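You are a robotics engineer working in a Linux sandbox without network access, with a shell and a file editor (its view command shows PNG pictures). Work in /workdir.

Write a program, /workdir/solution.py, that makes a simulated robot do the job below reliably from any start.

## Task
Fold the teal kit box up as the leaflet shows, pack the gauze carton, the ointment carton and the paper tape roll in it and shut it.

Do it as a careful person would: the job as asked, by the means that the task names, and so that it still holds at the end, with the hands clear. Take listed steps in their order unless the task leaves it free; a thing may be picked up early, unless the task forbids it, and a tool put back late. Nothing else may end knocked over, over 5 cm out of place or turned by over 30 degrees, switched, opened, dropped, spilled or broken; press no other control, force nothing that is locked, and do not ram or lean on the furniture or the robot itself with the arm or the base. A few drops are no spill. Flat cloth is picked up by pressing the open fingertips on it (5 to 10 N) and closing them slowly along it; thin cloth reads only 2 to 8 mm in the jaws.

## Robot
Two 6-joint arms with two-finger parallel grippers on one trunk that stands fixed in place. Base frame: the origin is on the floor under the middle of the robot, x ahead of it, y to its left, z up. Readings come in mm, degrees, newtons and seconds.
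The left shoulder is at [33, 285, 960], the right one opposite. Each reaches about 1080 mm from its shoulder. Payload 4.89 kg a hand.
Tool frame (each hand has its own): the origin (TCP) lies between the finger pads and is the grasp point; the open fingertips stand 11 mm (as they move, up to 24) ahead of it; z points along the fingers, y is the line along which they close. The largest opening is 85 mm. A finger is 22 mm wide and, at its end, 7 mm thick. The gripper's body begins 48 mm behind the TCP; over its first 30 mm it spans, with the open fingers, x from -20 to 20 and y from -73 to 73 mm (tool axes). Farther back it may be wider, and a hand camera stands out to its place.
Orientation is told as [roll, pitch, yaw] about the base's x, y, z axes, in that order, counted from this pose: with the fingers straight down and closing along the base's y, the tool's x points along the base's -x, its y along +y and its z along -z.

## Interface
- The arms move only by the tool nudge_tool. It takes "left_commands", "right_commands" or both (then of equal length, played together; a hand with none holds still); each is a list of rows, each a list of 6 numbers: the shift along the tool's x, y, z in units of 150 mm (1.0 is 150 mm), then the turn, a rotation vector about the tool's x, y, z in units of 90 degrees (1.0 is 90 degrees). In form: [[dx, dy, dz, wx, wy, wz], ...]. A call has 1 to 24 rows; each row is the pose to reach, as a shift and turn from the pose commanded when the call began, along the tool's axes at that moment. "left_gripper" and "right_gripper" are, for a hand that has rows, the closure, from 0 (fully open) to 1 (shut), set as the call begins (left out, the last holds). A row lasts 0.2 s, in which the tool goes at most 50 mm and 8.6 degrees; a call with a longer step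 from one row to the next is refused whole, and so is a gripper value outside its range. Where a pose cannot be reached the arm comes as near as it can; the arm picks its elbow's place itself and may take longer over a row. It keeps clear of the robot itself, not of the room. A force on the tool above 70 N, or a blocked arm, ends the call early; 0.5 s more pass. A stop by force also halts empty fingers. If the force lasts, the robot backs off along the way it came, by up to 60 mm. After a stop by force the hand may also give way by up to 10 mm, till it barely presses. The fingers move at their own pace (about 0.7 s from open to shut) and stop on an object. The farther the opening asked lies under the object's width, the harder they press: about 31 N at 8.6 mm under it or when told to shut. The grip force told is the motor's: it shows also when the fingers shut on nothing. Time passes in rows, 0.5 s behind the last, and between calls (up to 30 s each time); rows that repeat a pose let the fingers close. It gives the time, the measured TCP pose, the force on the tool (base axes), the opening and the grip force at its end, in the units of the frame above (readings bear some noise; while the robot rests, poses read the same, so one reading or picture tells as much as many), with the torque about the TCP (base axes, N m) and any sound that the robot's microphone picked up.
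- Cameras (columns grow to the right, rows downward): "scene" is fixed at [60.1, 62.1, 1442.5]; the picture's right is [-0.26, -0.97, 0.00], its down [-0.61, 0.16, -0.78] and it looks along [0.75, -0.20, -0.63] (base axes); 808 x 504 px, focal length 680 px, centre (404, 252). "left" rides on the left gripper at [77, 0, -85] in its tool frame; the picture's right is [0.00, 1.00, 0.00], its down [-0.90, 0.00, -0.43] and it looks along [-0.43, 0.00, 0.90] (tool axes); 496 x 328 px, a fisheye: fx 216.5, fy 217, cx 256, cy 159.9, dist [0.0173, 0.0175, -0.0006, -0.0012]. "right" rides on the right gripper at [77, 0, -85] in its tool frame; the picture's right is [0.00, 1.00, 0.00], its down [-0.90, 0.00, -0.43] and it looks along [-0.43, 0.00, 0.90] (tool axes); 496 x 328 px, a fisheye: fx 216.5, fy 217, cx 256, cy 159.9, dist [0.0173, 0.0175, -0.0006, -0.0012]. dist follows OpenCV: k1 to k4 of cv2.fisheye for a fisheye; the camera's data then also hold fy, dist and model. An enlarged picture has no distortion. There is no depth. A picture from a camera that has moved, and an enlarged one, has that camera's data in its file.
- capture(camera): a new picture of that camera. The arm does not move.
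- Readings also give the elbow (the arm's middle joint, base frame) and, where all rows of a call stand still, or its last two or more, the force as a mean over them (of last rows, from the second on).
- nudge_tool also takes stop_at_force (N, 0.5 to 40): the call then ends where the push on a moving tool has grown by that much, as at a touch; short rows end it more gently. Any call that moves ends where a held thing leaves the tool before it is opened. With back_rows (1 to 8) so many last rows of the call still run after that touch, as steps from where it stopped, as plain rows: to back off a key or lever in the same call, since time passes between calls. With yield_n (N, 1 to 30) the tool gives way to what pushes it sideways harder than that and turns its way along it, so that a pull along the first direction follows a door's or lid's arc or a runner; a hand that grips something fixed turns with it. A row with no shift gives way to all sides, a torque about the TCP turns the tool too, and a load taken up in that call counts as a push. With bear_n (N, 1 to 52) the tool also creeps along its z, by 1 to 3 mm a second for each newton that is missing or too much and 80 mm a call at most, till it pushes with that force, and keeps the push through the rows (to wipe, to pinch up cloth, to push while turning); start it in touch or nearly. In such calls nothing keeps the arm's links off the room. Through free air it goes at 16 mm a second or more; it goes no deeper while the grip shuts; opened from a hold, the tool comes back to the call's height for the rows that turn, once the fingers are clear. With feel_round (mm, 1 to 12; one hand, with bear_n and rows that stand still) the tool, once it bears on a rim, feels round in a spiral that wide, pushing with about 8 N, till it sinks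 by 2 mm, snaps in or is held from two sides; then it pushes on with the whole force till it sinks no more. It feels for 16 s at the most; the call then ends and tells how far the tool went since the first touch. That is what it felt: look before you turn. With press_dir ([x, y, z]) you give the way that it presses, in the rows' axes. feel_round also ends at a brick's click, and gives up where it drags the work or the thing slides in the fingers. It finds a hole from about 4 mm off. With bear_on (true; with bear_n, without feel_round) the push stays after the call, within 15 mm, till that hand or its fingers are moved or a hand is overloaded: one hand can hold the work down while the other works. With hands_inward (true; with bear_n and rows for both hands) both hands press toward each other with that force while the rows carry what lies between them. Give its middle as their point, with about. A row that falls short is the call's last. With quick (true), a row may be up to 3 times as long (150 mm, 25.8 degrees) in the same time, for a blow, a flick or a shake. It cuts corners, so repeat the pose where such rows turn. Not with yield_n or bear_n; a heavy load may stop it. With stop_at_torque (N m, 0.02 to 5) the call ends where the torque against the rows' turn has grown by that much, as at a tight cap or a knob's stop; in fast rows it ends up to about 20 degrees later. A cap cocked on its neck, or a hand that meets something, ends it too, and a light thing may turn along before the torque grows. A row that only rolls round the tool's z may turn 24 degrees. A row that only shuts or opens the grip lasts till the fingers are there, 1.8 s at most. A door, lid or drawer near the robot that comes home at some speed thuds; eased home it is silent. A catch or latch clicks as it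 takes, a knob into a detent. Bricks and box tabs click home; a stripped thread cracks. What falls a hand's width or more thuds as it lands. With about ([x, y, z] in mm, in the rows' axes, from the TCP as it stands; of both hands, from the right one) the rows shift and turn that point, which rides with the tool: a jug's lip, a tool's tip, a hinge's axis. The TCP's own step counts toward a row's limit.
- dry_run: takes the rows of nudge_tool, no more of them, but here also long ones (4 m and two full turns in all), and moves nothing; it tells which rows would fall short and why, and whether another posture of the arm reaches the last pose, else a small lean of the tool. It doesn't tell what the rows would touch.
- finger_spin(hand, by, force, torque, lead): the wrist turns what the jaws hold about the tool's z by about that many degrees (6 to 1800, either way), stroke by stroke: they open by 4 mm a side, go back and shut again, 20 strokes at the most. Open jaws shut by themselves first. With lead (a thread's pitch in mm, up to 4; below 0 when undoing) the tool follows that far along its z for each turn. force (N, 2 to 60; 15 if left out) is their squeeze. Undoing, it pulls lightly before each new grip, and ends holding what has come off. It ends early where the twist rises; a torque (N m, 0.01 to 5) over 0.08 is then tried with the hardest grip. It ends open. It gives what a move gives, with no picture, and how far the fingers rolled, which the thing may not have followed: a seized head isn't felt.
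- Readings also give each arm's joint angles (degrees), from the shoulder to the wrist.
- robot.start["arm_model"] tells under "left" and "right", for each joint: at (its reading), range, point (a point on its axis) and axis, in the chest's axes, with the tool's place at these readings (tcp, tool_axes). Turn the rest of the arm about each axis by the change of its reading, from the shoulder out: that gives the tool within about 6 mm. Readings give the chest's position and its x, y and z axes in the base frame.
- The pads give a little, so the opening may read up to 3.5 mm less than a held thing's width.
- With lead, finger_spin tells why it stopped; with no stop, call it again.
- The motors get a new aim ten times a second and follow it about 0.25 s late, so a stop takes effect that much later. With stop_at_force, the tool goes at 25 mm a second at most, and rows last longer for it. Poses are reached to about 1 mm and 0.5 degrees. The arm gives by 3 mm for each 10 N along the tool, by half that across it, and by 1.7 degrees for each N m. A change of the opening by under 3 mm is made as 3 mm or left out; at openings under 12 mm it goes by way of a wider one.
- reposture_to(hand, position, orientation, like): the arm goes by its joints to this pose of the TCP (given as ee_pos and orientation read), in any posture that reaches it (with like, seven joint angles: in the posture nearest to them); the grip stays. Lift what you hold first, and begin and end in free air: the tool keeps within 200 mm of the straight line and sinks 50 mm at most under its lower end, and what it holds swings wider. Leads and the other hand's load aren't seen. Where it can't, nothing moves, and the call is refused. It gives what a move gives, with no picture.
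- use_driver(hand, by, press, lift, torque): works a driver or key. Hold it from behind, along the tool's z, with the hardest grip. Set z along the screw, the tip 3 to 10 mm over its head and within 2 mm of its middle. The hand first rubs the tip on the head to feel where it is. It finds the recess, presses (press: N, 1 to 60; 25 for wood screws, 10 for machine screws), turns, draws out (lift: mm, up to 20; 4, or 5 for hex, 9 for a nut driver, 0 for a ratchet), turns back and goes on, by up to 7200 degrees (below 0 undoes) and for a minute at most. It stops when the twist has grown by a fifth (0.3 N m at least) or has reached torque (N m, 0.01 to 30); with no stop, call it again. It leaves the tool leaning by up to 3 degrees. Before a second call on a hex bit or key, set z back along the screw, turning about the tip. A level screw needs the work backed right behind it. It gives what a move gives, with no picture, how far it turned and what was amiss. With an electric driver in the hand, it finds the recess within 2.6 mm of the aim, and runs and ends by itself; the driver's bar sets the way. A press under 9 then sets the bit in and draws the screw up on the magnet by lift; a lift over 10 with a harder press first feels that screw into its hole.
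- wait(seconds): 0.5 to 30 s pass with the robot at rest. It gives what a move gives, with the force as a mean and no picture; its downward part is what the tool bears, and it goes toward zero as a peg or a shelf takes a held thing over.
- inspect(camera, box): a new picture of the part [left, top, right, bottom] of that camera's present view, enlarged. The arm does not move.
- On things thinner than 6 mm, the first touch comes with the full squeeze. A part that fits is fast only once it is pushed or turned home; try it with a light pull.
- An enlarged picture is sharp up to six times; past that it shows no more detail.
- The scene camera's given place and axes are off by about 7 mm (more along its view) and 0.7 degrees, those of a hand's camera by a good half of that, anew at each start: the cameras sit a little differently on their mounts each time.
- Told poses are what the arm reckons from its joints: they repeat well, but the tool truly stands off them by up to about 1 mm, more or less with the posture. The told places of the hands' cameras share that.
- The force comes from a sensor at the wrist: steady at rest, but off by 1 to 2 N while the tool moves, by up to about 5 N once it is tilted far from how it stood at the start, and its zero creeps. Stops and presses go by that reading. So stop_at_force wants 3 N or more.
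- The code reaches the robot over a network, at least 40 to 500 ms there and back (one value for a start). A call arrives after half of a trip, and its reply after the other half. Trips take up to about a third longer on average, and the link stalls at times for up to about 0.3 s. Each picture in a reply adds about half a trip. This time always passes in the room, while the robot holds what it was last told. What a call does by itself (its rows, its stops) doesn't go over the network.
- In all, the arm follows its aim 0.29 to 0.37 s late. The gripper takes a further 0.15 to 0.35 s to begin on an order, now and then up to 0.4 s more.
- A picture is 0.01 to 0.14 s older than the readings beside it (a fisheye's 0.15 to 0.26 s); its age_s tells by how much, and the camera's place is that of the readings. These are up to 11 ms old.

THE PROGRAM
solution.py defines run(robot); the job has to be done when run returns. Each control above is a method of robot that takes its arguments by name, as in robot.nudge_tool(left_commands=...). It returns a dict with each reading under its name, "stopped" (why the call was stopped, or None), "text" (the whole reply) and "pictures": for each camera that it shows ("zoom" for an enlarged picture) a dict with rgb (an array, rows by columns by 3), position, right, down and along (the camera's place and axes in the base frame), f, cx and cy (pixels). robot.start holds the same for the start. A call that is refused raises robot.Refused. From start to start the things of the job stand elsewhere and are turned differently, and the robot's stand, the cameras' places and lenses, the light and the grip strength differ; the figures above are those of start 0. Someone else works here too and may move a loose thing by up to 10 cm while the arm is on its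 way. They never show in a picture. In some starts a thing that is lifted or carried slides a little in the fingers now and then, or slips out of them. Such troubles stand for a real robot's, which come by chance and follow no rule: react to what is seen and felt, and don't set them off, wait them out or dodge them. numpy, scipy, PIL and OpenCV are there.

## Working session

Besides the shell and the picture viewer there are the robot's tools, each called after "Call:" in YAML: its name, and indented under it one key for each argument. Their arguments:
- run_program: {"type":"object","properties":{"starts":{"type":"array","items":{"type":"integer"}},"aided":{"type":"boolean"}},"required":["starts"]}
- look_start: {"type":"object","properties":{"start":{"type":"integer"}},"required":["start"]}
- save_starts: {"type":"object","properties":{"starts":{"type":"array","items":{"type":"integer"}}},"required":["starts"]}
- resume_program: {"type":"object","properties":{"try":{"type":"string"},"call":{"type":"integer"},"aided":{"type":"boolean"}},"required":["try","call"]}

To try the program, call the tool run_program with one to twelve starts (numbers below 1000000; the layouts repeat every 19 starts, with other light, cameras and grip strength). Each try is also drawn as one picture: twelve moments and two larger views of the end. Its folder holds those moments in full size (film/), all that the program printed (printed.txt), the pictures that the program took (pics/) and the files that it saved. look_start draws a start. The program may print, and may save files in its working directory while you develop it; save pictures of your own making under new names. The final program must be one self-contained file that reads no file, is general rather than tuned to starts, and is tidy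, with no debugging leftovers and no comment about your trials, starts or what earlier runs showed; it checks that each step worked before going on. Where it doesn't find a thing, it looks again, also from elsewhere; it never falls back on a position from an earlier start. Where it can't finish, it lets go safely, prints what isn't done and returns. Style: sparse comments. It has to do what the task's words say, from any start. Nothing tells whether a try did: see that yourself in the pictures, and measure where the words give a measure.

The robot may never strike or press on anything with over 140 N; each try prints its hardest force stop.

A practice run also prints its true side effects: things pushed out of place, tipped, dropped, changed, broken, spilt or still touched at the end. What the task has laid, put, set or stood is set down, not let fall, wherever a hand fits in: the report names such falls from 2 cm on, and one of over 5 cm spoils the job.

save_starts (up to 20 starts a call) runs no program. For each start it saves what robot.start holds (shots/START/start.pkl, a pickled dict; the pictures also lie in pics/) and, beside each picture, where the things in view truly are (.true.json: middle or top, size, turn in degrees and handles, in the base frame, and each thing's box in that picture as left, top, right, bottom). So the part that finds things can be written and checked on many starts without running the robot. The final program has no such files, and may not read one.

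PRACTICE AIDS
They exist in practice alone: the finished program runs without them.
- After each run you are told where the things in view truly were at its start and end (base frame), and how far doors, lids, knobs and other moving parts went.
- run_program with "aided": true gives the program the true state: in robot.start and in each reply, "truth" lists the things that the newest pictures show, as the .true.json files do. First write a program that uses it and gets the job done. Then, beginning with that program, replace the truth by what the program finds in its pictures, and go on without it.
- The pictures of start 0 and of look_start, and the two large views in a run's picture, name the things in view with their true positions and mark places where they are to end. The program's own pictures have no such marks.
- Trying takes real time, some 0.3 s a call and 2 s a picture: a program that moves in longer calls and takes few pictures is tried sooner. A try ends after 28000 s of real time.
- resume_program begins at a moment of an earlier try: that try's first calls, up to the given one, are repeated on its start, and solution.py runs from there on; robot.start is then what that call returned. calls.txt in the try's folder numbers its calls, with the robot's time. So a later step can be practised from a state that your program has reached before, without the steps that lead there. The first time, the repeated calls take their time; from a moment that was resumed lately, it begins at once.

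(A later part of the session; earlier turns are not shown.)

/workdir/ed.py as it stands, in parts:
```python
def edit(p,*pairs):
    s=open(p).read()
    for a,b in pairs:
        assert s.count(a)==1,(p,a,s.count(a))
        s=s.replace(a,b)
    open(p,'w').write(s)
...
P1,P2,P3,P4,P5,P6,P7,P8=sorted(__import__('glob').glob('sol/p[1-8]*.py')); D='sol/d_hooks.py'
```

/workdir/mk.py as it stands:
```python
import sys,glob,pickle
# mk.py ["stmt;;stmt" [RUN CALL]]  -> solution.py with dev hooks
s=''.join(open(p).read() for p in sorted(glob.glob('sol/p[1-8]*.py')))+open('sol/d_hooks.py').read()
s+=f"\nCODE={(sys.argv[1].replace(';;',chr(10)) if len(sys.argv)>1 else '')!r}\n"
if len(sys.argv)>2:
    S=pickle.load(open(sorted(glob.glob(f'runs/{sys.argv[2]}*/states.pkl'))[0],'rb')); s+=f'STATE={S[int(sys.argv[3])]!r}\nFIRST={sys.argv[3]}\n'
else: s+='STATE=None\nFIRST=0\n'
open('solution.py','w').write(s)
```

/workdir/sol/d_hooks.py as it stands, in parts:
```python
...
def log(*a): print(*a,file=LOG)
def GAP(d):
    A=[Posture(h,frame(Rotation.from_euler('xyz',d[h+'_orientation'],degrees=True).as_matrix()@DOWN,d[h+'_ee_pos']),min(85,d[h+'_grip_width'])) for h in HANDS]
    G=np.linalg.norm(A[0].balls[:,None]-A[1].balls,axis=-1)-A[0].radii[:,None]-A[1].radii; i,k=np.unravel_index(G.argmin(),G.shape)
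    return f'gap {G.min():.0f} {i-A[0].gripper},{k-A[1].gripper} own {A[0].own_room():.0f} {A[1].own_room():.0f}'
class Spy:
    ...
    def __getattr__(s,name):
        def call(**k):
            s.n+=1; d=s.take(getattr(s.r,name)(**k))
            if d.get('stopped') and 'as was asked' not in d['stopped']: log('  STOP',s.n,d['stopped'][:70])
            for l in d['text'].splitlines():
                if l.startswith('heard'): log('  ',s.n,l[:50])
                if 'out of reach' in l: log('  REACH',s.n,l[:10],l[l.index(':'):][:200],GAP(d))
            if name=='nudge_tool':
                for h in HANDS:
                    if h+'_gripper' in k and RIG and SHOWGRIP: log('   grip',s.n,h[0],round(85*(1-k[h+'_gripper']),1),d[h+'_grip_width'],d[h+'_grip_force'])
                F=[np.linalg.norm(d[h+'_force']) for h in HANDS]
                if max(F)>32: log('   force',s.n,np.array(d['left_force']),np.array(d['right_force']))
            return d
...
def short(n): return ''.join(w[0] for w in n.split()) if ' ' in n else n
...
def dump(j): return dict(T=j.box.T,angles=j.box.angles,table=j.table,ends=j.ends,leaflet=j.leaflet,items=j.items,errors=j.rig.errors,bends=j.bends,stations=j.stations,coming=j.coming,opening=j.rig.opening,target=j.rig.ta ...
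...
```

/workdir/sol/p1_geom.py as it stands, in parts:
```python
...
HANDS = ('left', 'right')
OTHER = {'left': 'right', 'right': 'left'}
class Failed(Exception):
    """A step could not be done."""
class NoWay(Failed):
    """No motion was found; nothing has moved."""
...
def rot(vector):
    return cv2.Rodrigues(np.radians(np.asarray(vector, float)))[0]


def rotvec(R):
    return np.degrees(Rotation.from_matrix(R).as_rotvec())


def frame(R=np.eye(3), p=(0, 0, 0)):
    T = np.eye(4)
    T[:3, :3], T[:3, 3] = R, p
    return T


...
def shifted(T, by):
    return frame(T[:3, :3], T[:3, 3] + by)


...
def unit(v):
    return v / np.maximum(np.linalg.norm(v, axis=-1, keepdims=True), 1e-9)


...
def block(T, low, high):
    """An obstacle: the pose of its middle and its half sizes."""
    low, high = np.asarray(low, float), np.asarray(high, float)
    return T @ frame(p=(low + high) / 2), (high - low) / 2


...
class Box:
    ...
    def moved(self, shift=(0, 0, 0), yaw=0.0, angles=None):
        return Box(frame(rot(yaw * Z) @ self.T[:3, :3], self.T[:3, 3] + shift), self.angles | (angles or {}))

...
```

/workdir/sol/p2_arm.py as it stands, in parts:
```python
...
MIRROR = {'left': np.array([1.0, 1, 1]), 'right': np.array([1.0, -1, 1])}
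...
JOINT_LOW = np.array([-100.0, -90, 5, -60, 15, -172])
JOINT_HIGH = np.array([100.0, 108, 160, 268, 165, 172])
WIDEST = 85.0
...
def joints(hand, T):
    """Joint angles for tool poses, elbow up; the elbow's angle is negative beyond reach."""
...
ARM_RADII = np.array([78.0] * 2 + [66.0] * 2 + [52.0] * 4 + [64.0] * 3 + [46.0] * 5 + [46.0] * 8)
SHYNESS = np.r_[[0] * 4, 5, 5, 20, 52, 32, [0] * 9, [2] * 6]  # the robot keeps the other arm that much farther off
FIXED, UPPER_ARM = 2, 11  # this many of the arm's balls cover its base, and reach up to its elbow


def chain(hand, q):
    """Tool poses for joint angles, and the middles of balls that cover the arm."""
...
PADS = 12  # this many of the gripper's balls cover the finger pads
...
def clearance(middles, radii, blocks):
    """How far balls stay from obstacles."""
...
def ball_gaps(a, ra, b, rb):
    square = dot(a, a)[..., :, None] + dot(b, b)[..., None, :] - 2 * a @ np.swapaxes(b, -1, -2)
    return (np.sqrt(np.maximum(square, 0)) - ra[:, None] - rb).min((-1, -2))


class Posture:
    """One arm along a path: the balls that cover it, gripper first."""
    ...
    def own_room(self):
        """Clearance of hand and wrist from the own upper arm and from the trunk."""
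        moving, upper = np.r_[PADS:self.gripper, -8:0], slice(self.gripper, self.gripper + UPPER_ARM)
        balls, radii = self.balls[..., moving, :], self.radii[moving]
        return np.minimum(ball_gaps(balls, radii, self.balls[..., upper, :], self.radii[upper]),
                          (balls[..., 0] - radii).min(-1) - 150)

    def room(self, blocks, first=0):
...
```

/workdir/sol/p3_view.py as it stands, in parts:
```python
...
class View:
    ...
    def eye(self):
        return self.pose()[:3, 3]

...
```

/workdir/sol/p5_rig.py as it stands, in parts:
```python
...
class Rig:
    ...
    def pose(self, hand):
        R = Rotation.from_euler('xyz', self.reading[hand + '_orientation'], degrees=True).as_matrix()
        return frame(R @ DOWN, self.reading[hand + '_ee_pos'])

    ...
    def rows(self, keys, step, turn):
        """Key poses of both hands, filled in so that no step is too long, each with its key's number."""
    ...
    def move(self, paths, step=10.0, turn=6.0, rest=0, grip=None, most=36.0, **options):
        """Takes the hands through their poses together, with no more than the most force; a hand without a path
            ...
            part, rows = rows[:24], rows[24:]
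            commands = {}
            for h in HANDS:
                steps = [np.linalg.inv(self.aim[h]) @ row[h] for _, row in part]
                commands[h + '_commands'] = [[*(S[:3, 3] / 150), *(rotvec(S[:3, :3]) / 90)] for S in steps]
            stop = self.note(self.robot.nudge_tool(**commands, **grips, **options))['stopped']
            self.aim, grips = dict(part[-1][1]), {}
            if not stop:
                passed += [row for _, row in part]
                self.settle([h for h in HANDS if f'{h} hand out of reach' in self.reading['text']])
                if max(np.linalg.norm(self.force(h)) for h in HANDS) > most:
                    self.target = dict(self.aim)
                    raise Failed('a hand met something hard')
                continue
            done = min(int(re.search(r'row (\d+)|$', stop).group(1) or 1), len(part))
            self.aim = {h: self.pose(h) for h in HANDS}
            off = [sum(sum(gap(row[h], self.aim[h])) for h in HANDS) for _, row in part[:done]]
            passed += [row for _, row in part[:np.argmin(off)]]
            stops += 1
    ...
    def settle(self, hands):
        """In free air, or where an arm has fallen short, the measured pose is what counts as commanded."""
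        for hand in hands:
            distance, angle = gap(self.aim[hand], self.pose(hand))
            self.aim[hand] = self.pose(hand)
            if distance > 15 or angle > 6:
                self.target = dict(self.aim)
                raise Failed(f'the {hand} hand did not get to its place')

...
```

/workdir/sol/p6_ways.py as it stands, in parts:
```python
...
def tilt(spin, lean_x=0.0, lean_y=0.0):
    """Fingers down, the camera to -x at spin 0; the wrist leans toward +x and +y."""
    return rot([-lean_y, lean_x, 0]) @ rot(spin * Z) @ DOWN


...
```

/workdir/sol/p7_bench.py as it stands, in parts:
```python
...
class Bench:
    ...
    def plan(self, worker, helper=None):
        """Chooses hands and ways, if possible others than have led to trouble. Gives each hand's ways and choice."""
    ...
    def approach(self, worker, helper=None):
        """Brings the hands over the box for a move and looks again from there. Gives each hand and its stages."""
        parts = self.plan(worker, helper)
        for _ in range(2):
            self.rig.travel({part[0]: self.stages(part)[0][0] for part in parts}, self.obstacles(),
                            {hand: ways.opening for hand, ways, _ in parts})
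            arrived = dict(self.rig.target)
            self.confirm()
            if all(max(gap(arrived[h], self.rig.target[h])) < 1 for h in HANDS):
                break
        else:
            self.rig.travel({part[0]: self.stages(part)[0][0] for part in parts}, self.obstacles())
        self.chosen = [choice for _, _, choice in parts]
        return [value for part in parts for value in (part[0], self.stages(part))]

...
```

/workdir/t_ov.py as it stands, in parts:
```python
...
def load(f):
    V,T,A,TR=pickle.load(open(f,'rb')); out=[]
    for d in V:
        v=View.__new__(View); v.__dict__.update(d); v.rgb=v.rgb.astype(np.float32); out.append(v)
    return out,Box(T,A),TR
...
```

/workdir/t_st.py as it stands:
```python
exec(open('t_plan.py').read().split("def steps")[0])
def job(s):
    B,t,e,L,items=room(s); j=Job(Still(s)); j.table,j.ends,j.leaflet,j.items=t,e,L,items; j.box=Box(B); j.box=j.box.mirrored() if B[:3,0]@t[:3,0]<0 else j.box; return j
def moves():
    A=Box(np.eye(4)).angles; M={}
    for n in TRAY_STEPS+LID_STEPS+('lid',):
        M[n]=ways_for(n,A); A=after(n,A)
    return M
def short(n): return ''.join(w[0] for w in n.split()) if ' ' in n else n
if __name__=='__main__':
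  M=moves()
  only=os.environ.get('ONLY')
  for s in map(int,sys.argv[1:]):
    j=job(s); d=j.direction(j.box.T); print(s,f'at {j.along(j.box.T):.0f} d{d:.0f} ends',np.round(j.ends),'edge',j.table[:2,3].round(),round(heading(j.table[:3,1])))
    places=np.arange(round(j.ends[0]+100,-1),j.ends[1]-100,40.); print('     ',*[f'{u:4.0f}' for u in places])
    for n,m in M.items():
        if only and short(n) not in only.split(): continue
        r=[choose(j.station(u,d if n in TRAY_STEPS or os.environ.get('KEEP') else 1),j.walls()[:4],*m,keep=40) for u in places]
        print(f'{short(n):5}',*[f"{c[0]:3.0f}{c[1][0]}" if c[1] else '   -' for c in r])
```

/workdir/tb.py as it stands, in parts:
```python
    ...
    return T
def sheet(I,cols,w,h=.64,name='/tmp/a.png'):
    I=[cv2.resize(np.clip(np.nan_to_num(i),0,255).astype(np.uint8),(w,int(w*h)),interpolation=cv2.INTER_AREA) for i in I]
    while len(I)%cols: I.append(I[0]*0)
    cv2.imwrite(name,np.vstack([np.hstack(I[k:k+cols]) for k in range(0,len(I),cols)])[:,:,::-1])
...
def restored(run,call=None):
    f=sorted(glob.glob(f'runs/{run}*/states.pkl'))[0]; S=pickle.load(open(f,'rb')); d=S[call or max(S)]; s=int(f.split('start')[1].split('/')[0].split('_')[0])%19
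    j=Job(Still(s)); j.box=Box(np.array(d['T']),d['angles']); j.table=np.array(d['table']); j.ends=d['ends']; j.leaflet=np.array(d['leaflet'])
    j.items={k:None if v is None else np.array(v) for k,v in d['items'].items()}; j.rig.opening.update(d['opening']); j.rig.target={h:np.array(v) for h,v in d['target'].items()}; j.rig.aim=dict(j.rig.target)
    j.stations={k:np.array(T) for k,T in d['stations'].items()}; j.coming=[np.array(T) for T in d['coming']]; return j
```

```bash
cd /workdir && cat > exp/cal2.txt <<'EOF'
rng=np.random.default_rng(2); rig=j.rig; out=[]
def rnd():
    return frame(rot(rng.uniform(-75,75)*Z)@tilt(rng.choice([0,180])+rng.uniform(-30,30),-rng.uniform(20,80)),[rng.uniform(430,750),rng.uniform(-330,330),rng.uniform(730,900)])
def ok(h,P):
    q=joints(h,P); return ((q>JOINT_LOW+1)&(q<JOINT_HIGH-1)).all()
while len(out)<420:
    h=HANDS[rng.integers(2)]; P=rnd()
    if not ok(h,P): continue
    A=Posture(h,P,0); B=Posture(OTHER[h],rig.pose(OTHER[h]),85)
    if not 215<A.balls[A.gripper+13:,0].min()<260 or ball_gaps(A.balls,A.shy_radii,B.balls,B.shy_radii)<40: continue
    R=chain(h,np.linspace(joints(h,rig.pose(h)),joints(h,P),6)[1:])[0]; A=Posture(h,R,0)
    if ball_gaps(A.balls,A.shy_radii,B.balls,B.shy_radii).min()<40 or A.balls[:,A.gripper+13:,0].min()<215: continue
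    d=unit(np.array([-1,rng.uniform(-.7,.7),0]))
    S=np.array([shifted(P,d*7*(n+1)) for n in range(19)]); n=max(k for k in range(20) if k==0 or ok(h,S[:k]))
    if n<7: continue
    R=np.concatenate([R,S[:n]])
    C={h+'_commands':[[*(S[:3,3]/150),*(rotvec(S[:3,:3])/90)] for S in np.linalg.inv(rig.pose(h))@R]}
    try: out.append((R,h,robot.r.dry_run(**C)['text'],rig.pose(OTHER[h])))
    except robot.Refused as e: log('ref',str(e)[:200]); out.append(None)
pickle.dump(out,open('cal.pkl','wb'))
EOF
grep -n "def tilt" -A3 sol/p6_ways.py; python - <<'EOF'
exec(open('tb.py').read())
print(tilt(0,60)[:,2], tilt(180,60)[:,2])
j=restored('053_start35',222); print(j.box.T, j.table)
EOF
```

```text
86:def tilt(spin, lean_x=0.0, lean_y=0.0):
87-    """Fingers down, the camera to -x at spin 0; the wrist leans toward +x and +y."""
88-    return rot([-lean_y, lean_x, 0]) @ rot(spin * Z) @ DOWN
89-
[-0.9  0.  -0.5] [-0.9  0.  -0.5]
[[  -0.7    0.7    0.   590.5]
 [  -0.7   -0.7    0.  -314.8]
 [   0.     0.     1.   738.9]
 [   0.     0.     0.     1. ]] [[  -0.7    0.7    0.   566.5]
 [  -0.7   -0.7    0.  -358.2]
 [   0.     0.     1.   738.9]
 [   0.     0.     0.     1. ]]
```

```bash
cd /workdir && python mk.py "$(cat exp/cal2.txt)" && tail -c 300 solution.py
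```

```text
commands':[[*(S[:3,3]/150),*(rotvec(S[:3,:3])/90)] for S in np.linalg.inv(rig.pose(h))@R]}\n    try: out.append((R,h,robot.r.dry_run(**C)['text'],rig.pose(OTHER[h])))\n    except robot.Refused as e: log('ref',str(e)[:200]); out.append(None)\npickle.dump(out,open('cal.pkl','wb'))"
STATE=None
FIRST=0
```

Call:
run_program:
  starts: [0]

```text
start 0: the program ran to its end; ended at 54 s after 420 calls; force stops 0; side effects: none; picture: runs/060_start0/film.png
truly, at the start (base frame, mm): teal kit box middle [728.0, -20.0, 741.0], turned -131.0 degrees; gauze carton middle [924.0, -357.0, 751.0], turned -38.0 degrees; teal kit box inside top [730.0, -21.0, 743.0], turned -131.0 degrees; ointment carton middle [1105.0, -297.0, 750.0], turned 153.0 degrees; paper tape roll middle [734.0, 243.0, 749.0], turned -72.0 degrees; teal kit box inner wall middle [613.0, 79.0, 741.0], turned to 0.0 degrees (shut 90.0, open 0.0); teal kit box left front ear middle [728.0, 132.0, 741.0], turned to -0.0 degrees (shut 90.0, open 0.0); teal kit box wall top middle [633.0, 62.0, 741.0], turned to -0.0 degrees (shut 90.0, open 0.0); teal kit box front wall middle [654.0, 44.0, 741.0], turned to -0.0 degrees (shut 90.0, open 0.0); teal kit box right back ear middle [727.0, -172.0, 741.0], turned to 0.0 degrees (shut 90.0, open 0.0); teal kit box right lid wing middle [807.0, -227.0, 741.0], turned to 0.0 degrees (shut 90.0, open 0.0); teal kit box left side middle [804.0, 67.0, 741.0], turned to 0.0 degrees (shut 90.0, open 0.0); teal kit box right side middle [653.0, -108.0, 741.0], turned to 0.0 degrees (shut 90.0, open 0.0); teal kit box right front ear middle [577.0, -43.0, 741.0], turned to -0.0 degrees (shut 90.0, open 0.0); teal kit box back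 wall middle [803.0, -84.0, 741.0], turned to -0.0 degrees (shut 90.0, open 0.0); teal kit box lid middle [873.0, -145.0, 741.0], turned to 0.0 degrees (shut 90.0, open 0.0)
truly, at the end (base frame, mm): teal kit box middle [728.0, -20.0, 741.0], turned -131.0 degrees; gauze carton middle [924.0, -357.0, 751.0], turned -38.0 degrees; teal kit box inside top [730.0, -21.0, 743.0], turned -131.0 degrees; ointment carton middle [1105.0, -297.0, 750.0], turned 153.0 degrees; paper tape roll middle [734.0, 243.0, 749.0], turned -72.0 degrees; teal kit box inner wall middle [613.0, 79.0, 741.0], turned to 0.0 degrees (shut 90.0, open 0.0); teal kit box left front ear middle [728.0, 132.0, 741.0], turned to -0.0 degrees (shut 90.0, open 0.0); teal kit box wall top middle [633.0, 62.0, 741.0], turned to -0.0 degrees (shut 90.0, open 0.0); teal kit box front wall middle [654.0, 44.0, 741.0], turned to -0.0 degrees (shut 90.0, open 0.0); teal kit box right back ear middle [727.0, -172.0, 741.0], turned to 0.0 degrees (shut 90.0, open 0.0); teal kit box right lid wing middle [807.0, -227.0, 741.0], turned to 0.0 degrees (shut 90.0, open 0.0); teal kit box left side middle [804.0, 67.0, 741.0], turned to 0.0 degrees (shut 90.0, open 0.0); teal kit box right side middle [653.0, -108.0, 741.0], turned to 0.0 degrees (shut 90.0, open 0.0); teal kit box right front ear middle [577.0, -43.0, 741.0], turned to -0.0 degrees (shut 90.0, open 0.0); teal kit box back wall middle [803.0, -84.0, 741.0], turned to -0.0 degrees (shut 90.0, open 0.0); teal kit box lid middle [873.0, -145.0, 741.0], turned to 0.0 degrees (shut 90.0, open 0.0)
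truly, parts that move: teal kit box inner wall turns from 90 (shut) to 0 (open) degrees: 0 at the start, 0 to 0 on the way, 0 at the end; teal kit box left front ear turns from 90 (shut) to 0 (open) degrees: -0 at the start, -0 to -0 on the way, -0 at the end; teal kit box wall top turns from 90 (shut) to 0 (open) degrees: -0 at the start, -0 to -0 on the way, -0 at the end; teal kit box front wall turns from 90 (shut) to 0 (open) degrees: -0 at the start, -0 to -0 on the way, -0 at the end; teal kit box right back ear turns from 90 (shut) to 0 (open) degrees: 0 at the start, 0 to 0 on the way, 0 at the end; teal kit box right lid wing turns from 90 (shut) to 0 (open) degrees: 0 at the start, 0 to 0 on the way, 0 at the end; teal kit box left side turns from 90 (shut) to 0 (open) degrees: 0 at the start, 0 to 0 on the way, 0 at the end; teal kit box right side turns from 90 (shut) to 0 (open) degrees: 0 at the start, 0 to 0 on the way, 0 at the end
```

```bash
cd /workdir && cat > t_x.py <<'EOF'
exec(open('tb.py').read())
import re,collections
out=[o for o in pickle.load(open('runs/060_start0/cal.pkl','rb')) if o]
print(len(out)); print(out[0][2][:300]); print(out[1][2][:300])
C=collections.Counter(); rows=[]
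for R,h,t,O in out:
    m=re.search(r'row (\d+): ([^;]*)',t); C[m[2][:50] if m else None]+=1
    k=int(m[1])-1 if m else None
    rows.append((R,h,k,m[2] if m else None,O))
print(C); pickle.dump(rows,open('/tmp/rows.pkl','wb'))
EOF
python t_x.py
```

```text
420
every row is in reach
left hand would fall short: row 14, 15, 16, 17, 18, 19, 20, 21, 22, 23, 24 (row 14: the arm would meet the robot's body; short by 4.0 mm and 0.0 degrees; no clear posture reaches the last pose from here; it does with the tool turned by [10.0, 11.0, -1.0] degrees about the base axes)
Counter({None: 249, "the arm would meet the robot's body": 121, 'joint 6 at its end (1 is at the shoulder)': 28, 'the arm would meet the other arm': 22})
```

```bash
cd /workdir && cat > t_x.py <<'EOF'
exec(open('tb.py').read())
rows=pickle.load(open('/tmp/rows.pkl','rb'))
good=[];bad=[];arm=[]
for R,h,k,why,O in rows:
    A=Posture(h,R,0); B=A.balls[:,A.gripper:]*MIRROR[h]
    good+=list(B[5:k])
    if why and 'body' in why: bad.append(B[k])
    if why and 'other arm' in why:
        o=Posture(OTHER[h],O,85); G=np.linalg.norm(A.balls[k][:,None]-o.balls,axis=-1)-A.radii[:,None]-o.radii; i,m=np.unravel_index(G.argmin(),G.shape); arm.append((round(G.min()),i-A.gripper,m-o.gripper))
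print(sorted((int(a),int(b),int(c)) for a,b,c in arm))
good=np.array(good); bad=np.array(bad)
import collections
idx=bad[:,13:,0].argmin(1)+13; print(collections.Counter(idx.tolist()))
P=np.array([b[i] for b,i in zip(bad,idx)]); G=good[np.arange(len(good)),good[:,13:,0].argmin(1)+13]
img=np.full((560,1500,3),255,np.uint8)
def pt(p,v): return (int(100+(p[1]+200)*1.0),int(520-(p[0]-60)*2.4)) if v==0 else (int(900+(p[2]-700)*1.0),int(520-(p[0]-60)*2.4))
for v in (0,1):
    for p in G: cv2.circle(img,pt(p,v),1,(0,170,0),-1)
    for p,i in zip(P,idx): cv2.circle(img,pt(p,v),3,{16:(0,0,255),17:(255,0,255),18:(255,0,0)}.get(i,(0,0,0)),-1)
for x in range(100,260,25): cv2.line(img,(0,pt((x,0,0),0)[1]),(1500,pt((x,0,0),0)[1]),(200,200,200)); cv2.putText(img,str(x),(0,pt((x,0,0),0)[1]),0,.5,(0,0,0))
for y in range(-200,600,100): cv2.putText(img,str(y),(pt((0,y,0),0)[0],550),0,.5,(0,0,0))
for z in range(700,1300,100): cv2.putText(img,str(z),(pt((0,0,z),1)[0],550),0,.5,(0,0,0))
cv2.imwrite('/tmp/a.png',img)
EOF
python t_x.py
```

```text
[(2, 18, 4), (2, 18, 4), (4, 18, 3), (5, 18, 3), (5, 19, 3), (5, 20, 3), (6, 18, 3), (9, 20, 4), (10, 18, 4), (11, 18, 3), (11, 20, 3), (13, 19, 3), (13, 20, 3), (15, 20, 3), (16, 18, 4), (16, 19, 3), (17, 19, 4), (17, 20, 3), (20, 20, 4), (20, 20, 4), (22, 20, 4), (23, 18, 3)]
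Counter({18: 104, 16: 17})
```

View /tmp/a.png

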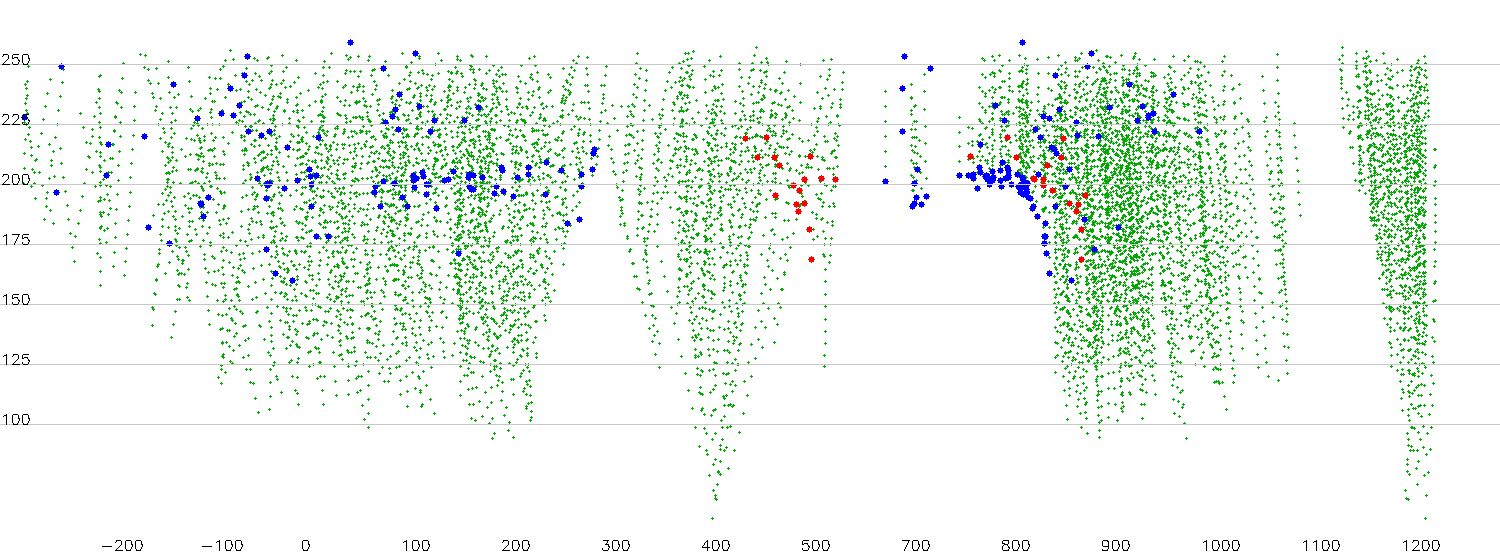

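```bash
cd /workdir && cat > t_x.py <<'EOF'
exec(open('tb.py').read())
rows=pickle.load(open('/tmp/rows.pkl','rb'))
good=[];bad=[]
for R,h,k,why,O in rows:
    A=Posture(h,R,85); B=A.balls*MIRROR[h]
    good+=list(B[5:k])
    if why and 'body' in why: bad.append((B[k],B[k-1],k,joints(h,R[k])))
g=A.gripper; rad=A.radii; good=np.array(good); Bd=np.array([b[0] for b in bad])
mv=np.r_[0:g,g+11:len(rad)]
best=[]
for xf in range(120,180,5):
  for zt in range(740,830,5):
    blk=[block(np.eye(4),(-300,-900,0),(xf,900,zt))]
    cg=clearance(good[::3][:,mv],rad[mv],blk); cb=clearance(Bd[:,mv],rad[mv],blk)
    best.append(((cg<0).mean()*10+(cb>0).mean(),xf,zt,(cg<0).mean(),(cb>0).mean()))
best.sort(); print(np.round(best[:3],3).tolist())
_,xf,zt,*_=best[0]; blk=[block(np.eye(4),(-300,-900,0),(xf,900,zt))]
cb=clearance(Bd[:,mv],rad[mv],blk); print(np.sort(cb).round())
for (b,_,k,q),c in zip(bad,cb):
    if c>6:
        G=np.linalg.norm(b[mv][:,None]-b[g:g+11],axis=-1)-rad[mv][:,None]-rad[g:g+11]; G[g:g+5]=999; i,m=np.unravel_index(G.argmin(),G.shape)
        print(k,round(c),'own',round(G.min()),mv[i]-g,m,q.round(),b[g+18].round())
EOF
python t_x.py
```

```text
[[0.546, 160.0, 805.0, 0.004, 0.504], [0.578, 165.0, 805.0, 0.011, 0.471], [0.596, 165.0, 800.0, 0.008, 0.512]]
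[-15. -15. -14. -11. -11.  -8.  -7.  -6.  -6.  -6.  -6.  -6.  -6.  -5.  -5.  -5.  -5.  -5.  -5.  -5.  -5.  -4.  -4.  -4.  -4.  -4.  -4.  -4.  -4.  -4.  -3.  -3.  -3.  -3.  -3.  -3.  -3.  -3.  -3.
  -3.  -3.  -3.  -3.  -3.  -2.  -2.  -2.  -2.  -1.  -1.  -1.  -1.  -1.  -0.  -0.  -0.  -0.  -0.  -0.  -0.   1.   1.   1.   3.   5.   5.   5.   6.   9.  10.  10.  11.  13.  14.  14.  16.  18.  20.
  21.  23.  24.  26.  26.  26.  27.  28.  28.  30.  31.  31.  32.  33.  33.  34.  34.  34.  35.  37.  42.  42.  44.  47.  48.  51.  53.  54.  65.  75.  80.  82.  88. 102. 103. 109. 113. 116. 116.
 139. 158. 161. 254.]
10 14 own 45 16 0 [-13.  66. 148. 258.  56. 168.] [241. 324. 798.]
12 26 own 34 16 0 [  2.  51. 156. 253.  94. -11.] [199. 282. 865.]
4 16 own 203 20 8 [  54.   70.  100.  233.  154. -147.] [222. -31. 702.]
4 54 own 251 18 6 [  43.   53.  116.  194.  158. -114.] [259.  51. 823.]
8 6 own 38 16 0 [-16.  65. 150. 245.  31. 147.] [239. 333. 809.]
4 48 own 269 18 7 [  55.   50.  107.  149.  163. -103.] [220. -39. 877.]
12 14 own 35 16 0 [ -26.   57.  153.  191.   21. -103.] [248. 364. 857.]
4 53 own 274 18 8 [ 53.  54. 101. 147. 156.  71.] [245. -55. 855.]
7 113 own 273 18 8 [ 66.  63.  57. 142. 146.  74.] [ 228. -275.  949.]
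4 80 own 148 18 4 [ 28.  36. 140. 199. 154.  69.] [232. 178. 909.]
14 34 own 33 16 0 [-26.  51. 156. 232.  34. -86.] [244. 362. 872.]
10 42 own 29 16 0 [-19.  50. 157. 248.  71. 130.] [230. 336. 876.]
11 33 own 35 16 0 [ -2.  51. 156. 230.  51. -48.] [206. 292. 870.]
3 254 own 269 18 8 [ 53.  53.  66. 120. 146.  66.] [ 360. -191. 1028.]
7 27 own 217 20 8 [ 55.  59. 101. 223. 152.  49.] [233. -60. 796.]
8 30 own 33 16 0 [-10.  55. 154. 248.  63. -27.] [225. 313. 852.]
4 102 own 272 18 8 [ 58.  50.  90. 136. 158. -97.] [ 241. -126.  929.]
6 109 own 182 18 5 [ 37.  32. 132. 163. 147.  63.] [232. 120. 943.]
4 23 own 251 18 6 [ 50.  51. 115. 178. 162.  48.] [219.  18. 841.]
3 161 own 270 18 7 [ 45.  42. 105. 147. 148.  80.] [310. -14. 948.]
4 88 own 268 18 8 [ 56.  44. 103. 109. 159. 100.] [228. -66. 949.]
8 9 own 34 16 0 [-24.  60. 153. 243.  50. -34.] [247. 357. 836.]
4 33 own 217 18 5 [  42.   48.  126.  210.  156. -139.] [228.  92. 844.]
9 26 own 36 16 0 [-29.  53. 155. 250.  23. -24.] [252. 374. 859.]
4 75 own 281 18 8 [ 63.  64.  66. 173. 149.  62.] [ 249. -238.  887.]
14 21 own 238 20 8 [  59.   46.  116.  209.  152. -124.] [160.  -7. 872.]
5 42 own 202 20 7 [  40.   66.  117.  233.  151. -129.] [248.  83. 730.]
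4 158 own 171 18 5 [ 37.  21. 134. 157. 151. -95.] [ 222.  131. 1000.]
4 35 own 279 20 8 [ 58.  56.  95. 186. 162.  43.] [ 227. -103.  850.]
10 11 own 41 16 0 [-27.  59. 152. 227.  20.  86.] [255. 370. 839.]
4 103 own 175 18 5 [  36.   31.  135.  192.  154. -100.] [226. 134. 938.]
9 31 own 31 16 0 [-28.  52. 156. 185.  23.  62.] [243. 365. 882.]
5 26 own 265 18 6 [ 53.  51. 111. 186. 149.  65.] [215. -13. 851.]
5 28 own 37 16 0 [ -3.  54. 154. 245.  82. -37.] [213. 293. 856.]
4 34 own 226 20 8 [  55.   72.   92.  217.  157. -133.] [240. -69. 702.]
4 116 own 270 18 8 [ 57.  44. 100. 124. 152. -96.] [229. -79. 953.]
4 139 own 194 18 5 [ 40.  29. 129. 138. 157.  94.] [237.  99. 973.]
4 51 own 210 18 5 [ 43.  44. 126. 176. 157.  62.] [225.  85. 876.]
4 65 own 280 18 8 [ 62.  54.  86. 170. 153.  71.] [ 220. -156.  898.]
10 10 own 35 16 0 [  2.  58. 153. 256.  59. 132.] [204. 281. 839.]
8 18 own 36 16 0 [-18.  58. 153. 213.  27.  84.] [239. 338. 847.]
4 82 own 197 18 5 [  36.   42.  128.  163.  154. -110.] [254. 115. 891.]
5 28 own 37 16 0 [ -3.  54. 154. 246.  86.   3.] [215. 294. 854.]
4 44 own 210 18 5 [  41.   46.  127.  192.  153. -121.] [231.  96. 860.]
14 31 own 24 16 0 [-36.  52. 158. 224.  42. 110.] [241. 386. 878.]
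4 10 own 281 20 8 [  63.   70.   74.  184.  150. -120.] [ 216. -192.  780.]
9 13 own 192 18 5 [ 44.  46. 131. 199. 150.  77.] [191. 108. 856.]
13 32 own 39 16 0 [ -5.  54. 154. 254.  72. -35.] [222. 301. 853.]
4 24 own 174 20 6 [  41.   49.  128.  236.  151. -135.] [223.  99. 835.]
4 20 own 127 20 6 [  31.   55.  135.  252.  144. -169.] [226. 164. 804.]
4 116 own 268 18 7 [  55.   41.  106.  136.  163. -106.] [222. -51. 955.]
4 47 own 219 20 8 [ 53.  71.  94. 222. 156.  49.] [253. -52. 705.]
11 37 own 31 16 0 [  3.  48. 158. 235.  71. 151.] [185. 279. 884.]
13 34 own 32 16 0 [-33.  50. 157. 218.  30. -50.] [246. 380. 879.]
```

```bash
cd /workdir && cat > t_x.py <<'EOF'
exec(open('tb.py').read())
rows=pickle.load(open('/tmp/rows.pkl','rb'))
blk=[block(np.eye(4),(-300,-900,0),(160,900,805))]
def feats(h,P):
    A=Posture(h,P,85); b=A.balls*MIRROR[h]; g=A.gripper; r=A.radii; mv=np.r_[0:g,g+11:len(r)]
    G=np.linalg.norm(b[:g,None]-b[g+11:g+18],axis=-1)-r[:g,None]-r[g+11:g+18]; i,m=np.unravel_index(G.argmin(),G.shape)
    q=joints(h,P)
    return [clearance(b[mv],r[mv],blk),ball_gaps(b[g+14:],r[g+14:],b[g:g+1],r[g:g+1]),G.min(),i-g,m+11,q[4],q[5],q[2],q[3]]
good=[];bad=[]
for R,h,k,why,O in rows:
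    good+=[feats(h,P) for P in R[:k][np.r_[0:5,5:len(R):3][np.r_[0:5,5:len(R):3]<len(R[:k])]]]
    if why and 'body' in why: bad.append(feats(h,R[k]))
good=np.array(good); bad=np.array(bad)
rest=bad[(bad[:,0]>6)&(bad[:,1]>48)]; print(rest[np.argsort(rest[:,2])].round())
print('good by forearm gap'); print(good[np.argsort(good[:,2])][:150:6].round())
print('good by base gap',np.sort(good[:,1])[:40].round())
img=np.full((500,1100,3),255,np.uint8)
for F,c,s in((good,(0,170,0),2),(rest,(0,0,255),4)):
    for f in F: cv2.circle(img,(int(550+f[6]*3),int(490-(f[5]-110)*8)),s,c,-1)
cv2.imwrite('/tmp/a.png',img)
EOF
python t_x.py
```

```text
[[  48.  333.    2.  -14.   16.  163. -103.  107.  149.]
 [ 116.  354.    3.   -6.   16.  163. -106.  106.  136.]
 [  23.  291.    5.   -6.   16.  162.   48.  115.  178.]
 [  35.  375.    8.  -14.   16.  162.   43.   95.  186.]
 [  54.  279.    9.   -6.   16.  158. -114.  116.  194.]
 [  34.  354.   11.  -18.   16.  157. -133.   92.  217.]
 [  51.  241.   11.  -10.   16.  157.   62.  126.  176.]
 [  53.  348.   11.  -10.   16.  156.   71.  101.  147.]
 [  47.  345.   12.  -14.   16.  156.   49.   94.  222.]
 [ 102.  405.   12.  -14.   16.  158.  -97.   90.  136.]
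 [  33.  232.   14.  -10.   16.  156. -139.  126.  210.]
 [  80.  164.   15.  -10.   16.  154.   69.  140.  199.]
 [  82.  230.   16.   -6.   16.  154. -110.  128.  163.]
 [  65.  416.   17.  -10.   16.  153.   71.   86.  170.]
 [  44.  233.   17.  -14.   16.  153. -121.  127.  192.]
 [  27.  341.   18.  -14.   16.  152.   49.  101.  223.]
 [ 103.  209.   18.   -6.   16.  154. -100.  135.  192.]
 [  88.  361.   18.   -1.   16.  159.  100.  103.  109.]
 [  16.  322.   19.  -18.   16.  154. -147.  100.  233.]
 [  21.  297.   20.  -14.   16.  152. -124.  116.  209.]
 [  20.  158.   20.   -3.   15.  144. -169.  135.  252.]
 [  42.  252.   20.  -10.   16.  151. -129.  117.  233.]
 [  24.  218.   20.  -10.   16.  151. -135.  128.  236.]
 [ 139.  254.   21.  -10.   16.  157.   94.  129.  138.]
 [  10.  433.   22.  -14.   16.  150. -120.   74.  184.]
 [  75.  478.   23.  -10.   16.  149.   62.   66.  173.]
 [  26.  311.   24.  -10.   16.  149.   65.  111.  186.]
 [  13.  202.   25.  -10.   16.  150.   77.  131.  199.]
 [ 116.  373.   25.  -14.   16.  152.  -96.  100.  124.]
 [ 109.  226.   28.  -10.   16.  147.   63.  132.  163.]
 [ 158.  232.   28.   -6.   16.  151.  -95.  134.  157.]
 [ 254.  500.   29.  -10.   16.  146.   66.   66.  120.]
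 [ 161.  355.   31.  -10.   16.  148.   80.  105.  147.]
 [ 113.  510.   32.  -10.   16.  146.   74.   57.  142.]]
good by forearm gap
[[  58.  350.  -33.   -2.   16.  162.  -27.  102.  116.]
 [ 106.  371.  -11.   -2.   16.  149.  -48.  104.  112.]
 [  54.  369.   -9.   -2.   16.  146.  -39.  105.  104.]
 [ 109.  401.   -7.   -1.   16.  157.  142.   92.  117.]
 [ 145.  378.   -4.   -2.   16.  151.  -59.  101.  121.]
 [ 103.  395.   -0.   -1.   16.  152.  157.   95.  103.]
 [  -4.  120.    2.   -2.   14.  141. -123.  135.  263.]
 [ 130.  223.    3.   -2.   16.  155.  -66.  134.  151.]
 [  69.  366.    4.   -1.   16.  150.  161.  103.  103.]
 [ 130.  238.    5.   -2.   16.  156.  -68.  132.  151.]
 [ 103.  424.    6.   -1.   16.  147.  141.   84.  111.]
 [  91.  415.    7.   -1.   16.  146.  143.   87.  111.]
 [  76.  407.    8.   -1.   16.  146.  145.   90.  111.]
 [ 135.  271.    9.   -2.   16.  156.  -71.  126.  151.]
 [  18.  137.   10.   -2.   14.  139. -124.  133.  261.]
 [ 171.  526.   11.   -1.   16.  153.  113.   56.   85.]
 [  59.  317.   11.   -1.   16.  145.  128.  119.  103.]
 [ 151.  320.   12.   -1.   16.  151.  112.  117.  118.]
 [  22.  376.   14.   -1.   16.  143.  152.   98.  109.]
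 [ 109.  165.   15.   -2.   16.  140.  -67.  148.  150.]
 [ 132.  249.   17.   -1.   16.  144.  117.  131.  149.]
 [  60.  373.   18.   -2.   16.  142.  -73.   98.  139.]
 [ 148.  403.   19.   -2.   16.  153.  -78.   95.  125.]
 [ 203.  416.   19.   -2.   16.  144.  -75.   91.  131.]
 [  90.  507.   20.   -1.   16.  147.  106.   58.   94.]]
good by base gap [38. 39. 41. 42. 42. 42. 42. 43. 43. 44. 44. 45. 46. 46. 47. 47. 47. 49. 50. 50. 51. 51. 52. 52. 52. 52. 54. 54. 54. 54. 54. 55. 56. 56. 56. 57. 58. 58. 58. 58.]
```

View /tmp/a.png

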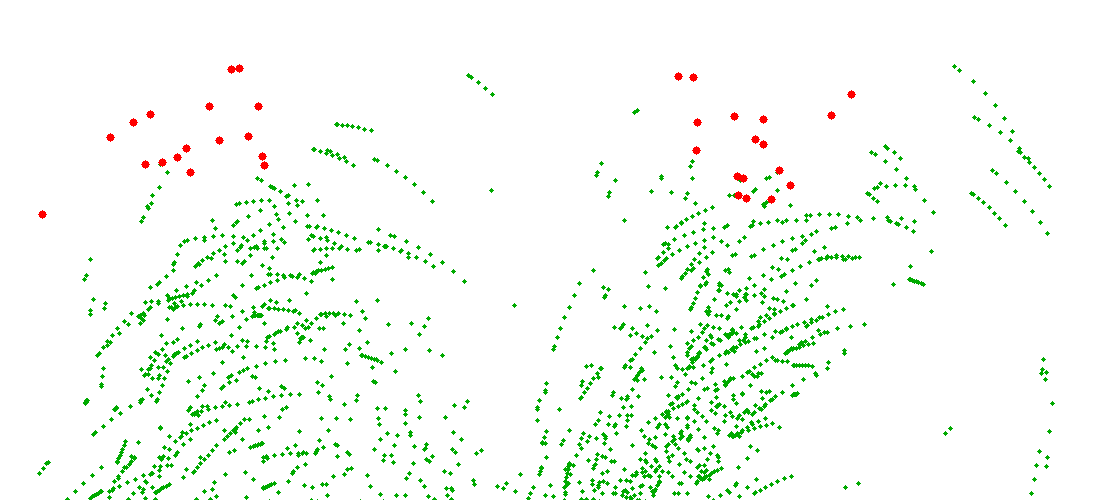

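```bash
cd /workdir && grep -n "class NoWay" -A2 sol/*.py; grep -n "^def block" -A4 sol/p1_geom.py; cat ed.py; cat > t_x.py <<'EOF'
from ed import *
edit(P2,("JOINT_HIGH = np.array([100.0, 108, 160, 268, 165, 172])","JOINT_HIGH = np.array([100.0, 108, 160, 268, 144, 172])"),
("SHYNESS = np.r_[[0] * 4, 5, 5, 20, 52, 32, [0] * 9, [2] * 6]","SHYNESS = np.r_[[22] * 5, 10, 20, 52, 32, [0] * 9, [2] * 6]"),
("FIXED, UPPER_ARM = 2, 11  # this many of the arm's balls cover its base, and reach up to its elbow\n",
"FIXED, UPPER_ARM, FOREARM = 2, 11, 17  # this many of the arm's balls reach to its shoulder, elbow and wrist\n"
"TRUNK = [block(np.eye(4), (-300, -900, 0), (168, 900, 812)), block(np.eye(4), (-300, -900, 0), (100, 900, 1600))]\n"),
('''        """Clearance of hand and wrist from the own upper arm and from the trunk."""
        moving, upper = np.r_[PADS:self.gripper, -8:0], slice(self.gripper, self.gripper + UPPER_ARM)
        balls, radii = self.balls[..., moving, :], self.radii[moving]
        return np.minimum(ball_gaps(balls, radii, self.balls[..., upper, :], self.radii[upper]),
                          (balls[..., 0] - radii).min(-1) - 150)
''','''        """Clearance of hand and wrist from the rest of the arm and from the trunk."""
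        def part(*spans):
            which = np.r_[spans]
            return self.balls[..., which, :], self.radii[which]

        first = self.gripper
        hand, wrist = slice(PADS, first), slice(first + FOREARM - 1, len(self.radii))
        return np.min([ball_gaps(*part(hand, slice(-6, 0)), *part(slice(first, first + UPPER_ARM))),
                       ball_gaps(*part(hand), *part(slice(first + UPPER_ARM, first + FOREARM))) + 10,
                       ball_gaps(*part(wrist), *part(first)) - 52, clearance(*part(hand, wrist), TRUNK)], 0)
'''))
edit(P5,("""                passed += [row for _, row in part]
                self.settle([h for h in HANDS if f'{h} hand out of reach' in self.reading['text']])
""","""                short = dict(re.findall(r'(left|right) hand out of reach[^:]*: row (\\d+)', self.reading['text']))
                passed += [row for _, row in part[:min((int(number) - 1 for number in short.values()), default=None)]]
                self.settle(short)
"""),
("raise Failed(f'the {hand} hand did not get to its place')","raise NoWay(f'the {hand} hand did not get to its place')"))
edit(P7,("""        parts = self.plan(worker, helper)
        for _ in range(2):""","""        parts = self.plan(worker, helper)
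        self.chosen = [choice for _, _, choice in parts]
        for _ in range(2):"""),("""        self.chosen = [choice for _, _, choice in parts]
        return [value""","""        return [value"""))
edit(D,("log('  REACH',s.n,l[:10],l[l.index(':'):][:200],GAP(d))","log('  REACH',s.n,l[:200],GAP(d))"))
EOF
python t_x.py; grep -rh "out of reach" runs/*/printed.txt runs/*/log.txt exp/*.txt 2>/dev/null | cut -c1-200 | head -3
```

```text
sol/p1_geom.py:25:class NoWay(Failed):
sol/p1_geom.py-26-    """No motion was found; nothing has moved."""
sol/p1_geom.py-27-
84:def block(T, low, high):
85-    """An obstacle: the pose of its middle and its half sizes."""
86-    low, high = np.asarray(low, float), np.asarray(high, float)
87-    return T @ frame(p=(low + high) / 2), (high - low) / 2
88-
def edit(p,*pairs):
    s=open(p).read()
    for a,b in pairs:
        assert s.count(a)==1,(p,a,s.count(a))
        s=s.replace(a,b)
    open(p,'w').write(s)
def between(p,a,b):
    s=open(p).read(); i=s.index(a); return s[i:s.index(b,i)] if b else s[i:]
P1,P2,P3,P4,P5,P6,P7,P8=sorted(__import__('glob').glob('sol/p[1-8]*.py')); D='sol/d_hooks.py'
  off left 83.9 29.8 ['left hand out of reach, approached as far as the arm can: row 11 (row 11: joint 6 at its end (1 is at the shoulder); short by 12.0 mm and 4.0 degrees)']
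  off right 69.7 30.0 ['left hand out of reach, approached as far as the arm can: row 11 (row 11: joint 6 at its end (1 is at the shoulder); short by 12.0 mm and 4.0 degrees)']
  off left 89.4 29.7 ['left hand out of reach, approached as far as the arm can: row 1 (row 1: joint 6 at its end (1 is at the shoulder); short by 16.0 mm and 6.0 degrees)']
```

```bash
cd /workdir && python - <<'EOF'
from ed import *
edit(P1,('"""No motion was found; nothing has moved."""','"""The arms cannot make a move."""'))
EOF
export OMP_NUM_THREADS=1; (python t_dry.py 7 9 16 5 0 1 2 3 4 > /tmp/dryA.txt 2>&1 &) ; (python t_dry.py 6 8 10 11 12 13 14 15 17 18 > /tmp/dryB.txt 2>&1 &); grep -n "draw_near" runs/059_start42/log.txt | head -3; awk '/draw_near/{c++} c>=1' runs/059_start42/log.txt | cut -c1-150 | head -70; head -8 runs/059_start42/log.txt | cut -c1-250
```

```text
102:#436 draw_near gauze carton
104:#446 draw_near gauze carton
106:#455 draw_near gauze carton
#436 draw_near gauze carton
 446 gauze box -340,521,64 err [-0.3 -0.2] 0 z751
#446 draw_near gauze carton
 455 gauze box -334,519,64 err [-0.5 -0.8] 0 z751
#455 draw_near gauze carton
 464 gauze box -332,521,63 err [ 0.4 -1.5] -1 z751
#464 draw_near gauze carton
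 473 gauze box -326,517,64 err [ 0.4 -1. ] 0 z751
#473 draw_near gauze carton
 482 gauze box -321,516,65 err [ 0.8 -1.5] 1 z751
 TROUBLE 482 Failed the gauze carton could not be moved in persist pack shift_item
 484 see -42,-232,0.4 err [-0.6 -1. ] 0.6 0.97/497 sd0.2
#484 shift_item gauze carton
#484 draw_near gauze carton
 493 gauze box -322,518,64 err [ 0.8 -1.6] 1 z751
#493 draw_near gauze carton
 501 gauze box -316,516,64 err [ 0.7 -1.4] 1 z751
#501 draw_near gauze carton
 511 gauze box -316,517,65 err [ 0.6 -1.6] 2 z751
#511 draw_near gauze carton
 520 gauze box -316,518,65 err [ 0.5 -1.3] 2 z751
#520 draw_near gauze carton
 529 gauze box -315,517,65 err [ 0.6 -1.6] 2 z751
#529 draw_near gauze carton
 538 gauze box -311,517,65 err [ 0.3 -2. ] 2 z751
 TROUBLE 538 Failed the gauze carton could not be moved in persist pack shift_item
 540 see -42,-232,0.4 err [-0.6 -1. ] 0.6 0.97/497 sd0.2
#540 shift_item gauze carton
#540 draw_near gauze carton
 549 gauze box -311,517,65 err [ 0.9 -1.6] 2 z751
#549 draw_near gauze carton
 558 gauze box -306,516,64 err [ 1.  -2.2] 1 z751
#558 draw_near gauze carton
 567 gauze box -306,513,64 err [-1.1  1. ] 1 z751
#567 draw_near gauze carton
 575 gauze box -301,511,65 err [-0.2  1.2] 2 z751
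#575 draw_near gauze carton
 584 gauze box -300,510,64 err [-0.8  1.4] 1 z751
#584 draw_near gauze carton
 593 gauze box -300,514,64 err [ 0.2 -1.5] 1 z751
 TROUBLE 593 Failed the gauze carton could not be moved in persist pack shift_item
 595 see -42,-232,0.4 err [-0.7 -1. ] 0.6 0.97/496 sd0.2
#595 shift_item gauze carton
#595 draw_near gauze carton
 604 gauze box -296,510,64 err [-0.4  1.3] 1 z751
#604 draw_near gauze carton
 613 gauze box -296,510,64 err [-1.1  1.8] 1 z751
#613 draw_near gauze carton
 622 gauze box -296,511,64 err [-0.8  1.1] 1 z751
#622 draw_near gauze carton
 631 gauze box -294,512,64 err [-2.6 -0.2] 1 z751
#631 shift_item gauze carton
   plan r turn 90 lean -52 [0, 0, 0, 192] [0, 190, 3, 0]
 636 gauze box -296,512,65 err [-0.6  1.3] 2 z751
   holds 643 54.5 54.7 3.1
 648 see -42,-232,0.5 err [-0.8 -1.3] 0.6 0.95/361 sd0.3
   holds 648 54.5 54.7 2.7
 656 see -40,-228,0.9 err [ 0.3 -5.1] 1.0 0.64/370 sd0.3
 670 see1 -42,-230,0.4 err [ 0.7 -2.2] 0.6 0.67/917 sd0.4
 673 gauze box 1,195,-2 err [ 0.4 -1.1] -1 z754
#673 shift_item gauze carton
   plan l turn 0 lean 0 [0, 0, 0, 0] [-30, -20, 3, 90]
 678 gauze box 1,195,-2 err [-0.1 -1.1] -1 z754
   holds 684 54.5 57.3 8.7
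 688 see -44,-232,0.1 err [0.8 0.3] 0.3 0.91/420 sd0.3
   holds 689 54.5 57.3 9.3
 696 see -44,-232,0.1 err [0.8 0.4] 0.3 0.91/433 sd0.3
 699 gauze box -29,-21,-88 err [-0.8  0.2] 1 z754
#699 shift_item ointment carton
   plan r turn 0 lean 0 [0, 0, 0, 0] [-8, 48, 3, 180]
   plan l[0,0,3,0,0,0]
#31 plan_stations
room: edge [ 636.  -289.4  739.6] -44.8 ends [-511.  479.] leaflet [-352.   20.    0.] box [-134.  -41.    0.] {'g': [-287.0, 275.0], 'o': [-77.0, 360.0], 'p': [-146.0, -288.0]}
 31 gauze box -249,249,87 err [-1.3 -4. ] 2 z751
 31 ointm box -77,398,34 err [-1.6 -0.8] -2 z750
 31 paper box 69,-237,-26 err [-0.3  0.3] 26 z749
stations fs:-37 ns:-37 ffe:-37 nfe:-37 fbe:-37 nbe:-37 front:-37 top:-37 inner:-37 back:-37 fw:-235 nw:-235 flap:-235 lid:-235 d 1.0
 34 paper box 70,-238,-26 err [-1.3  0.3] 26 z749
```

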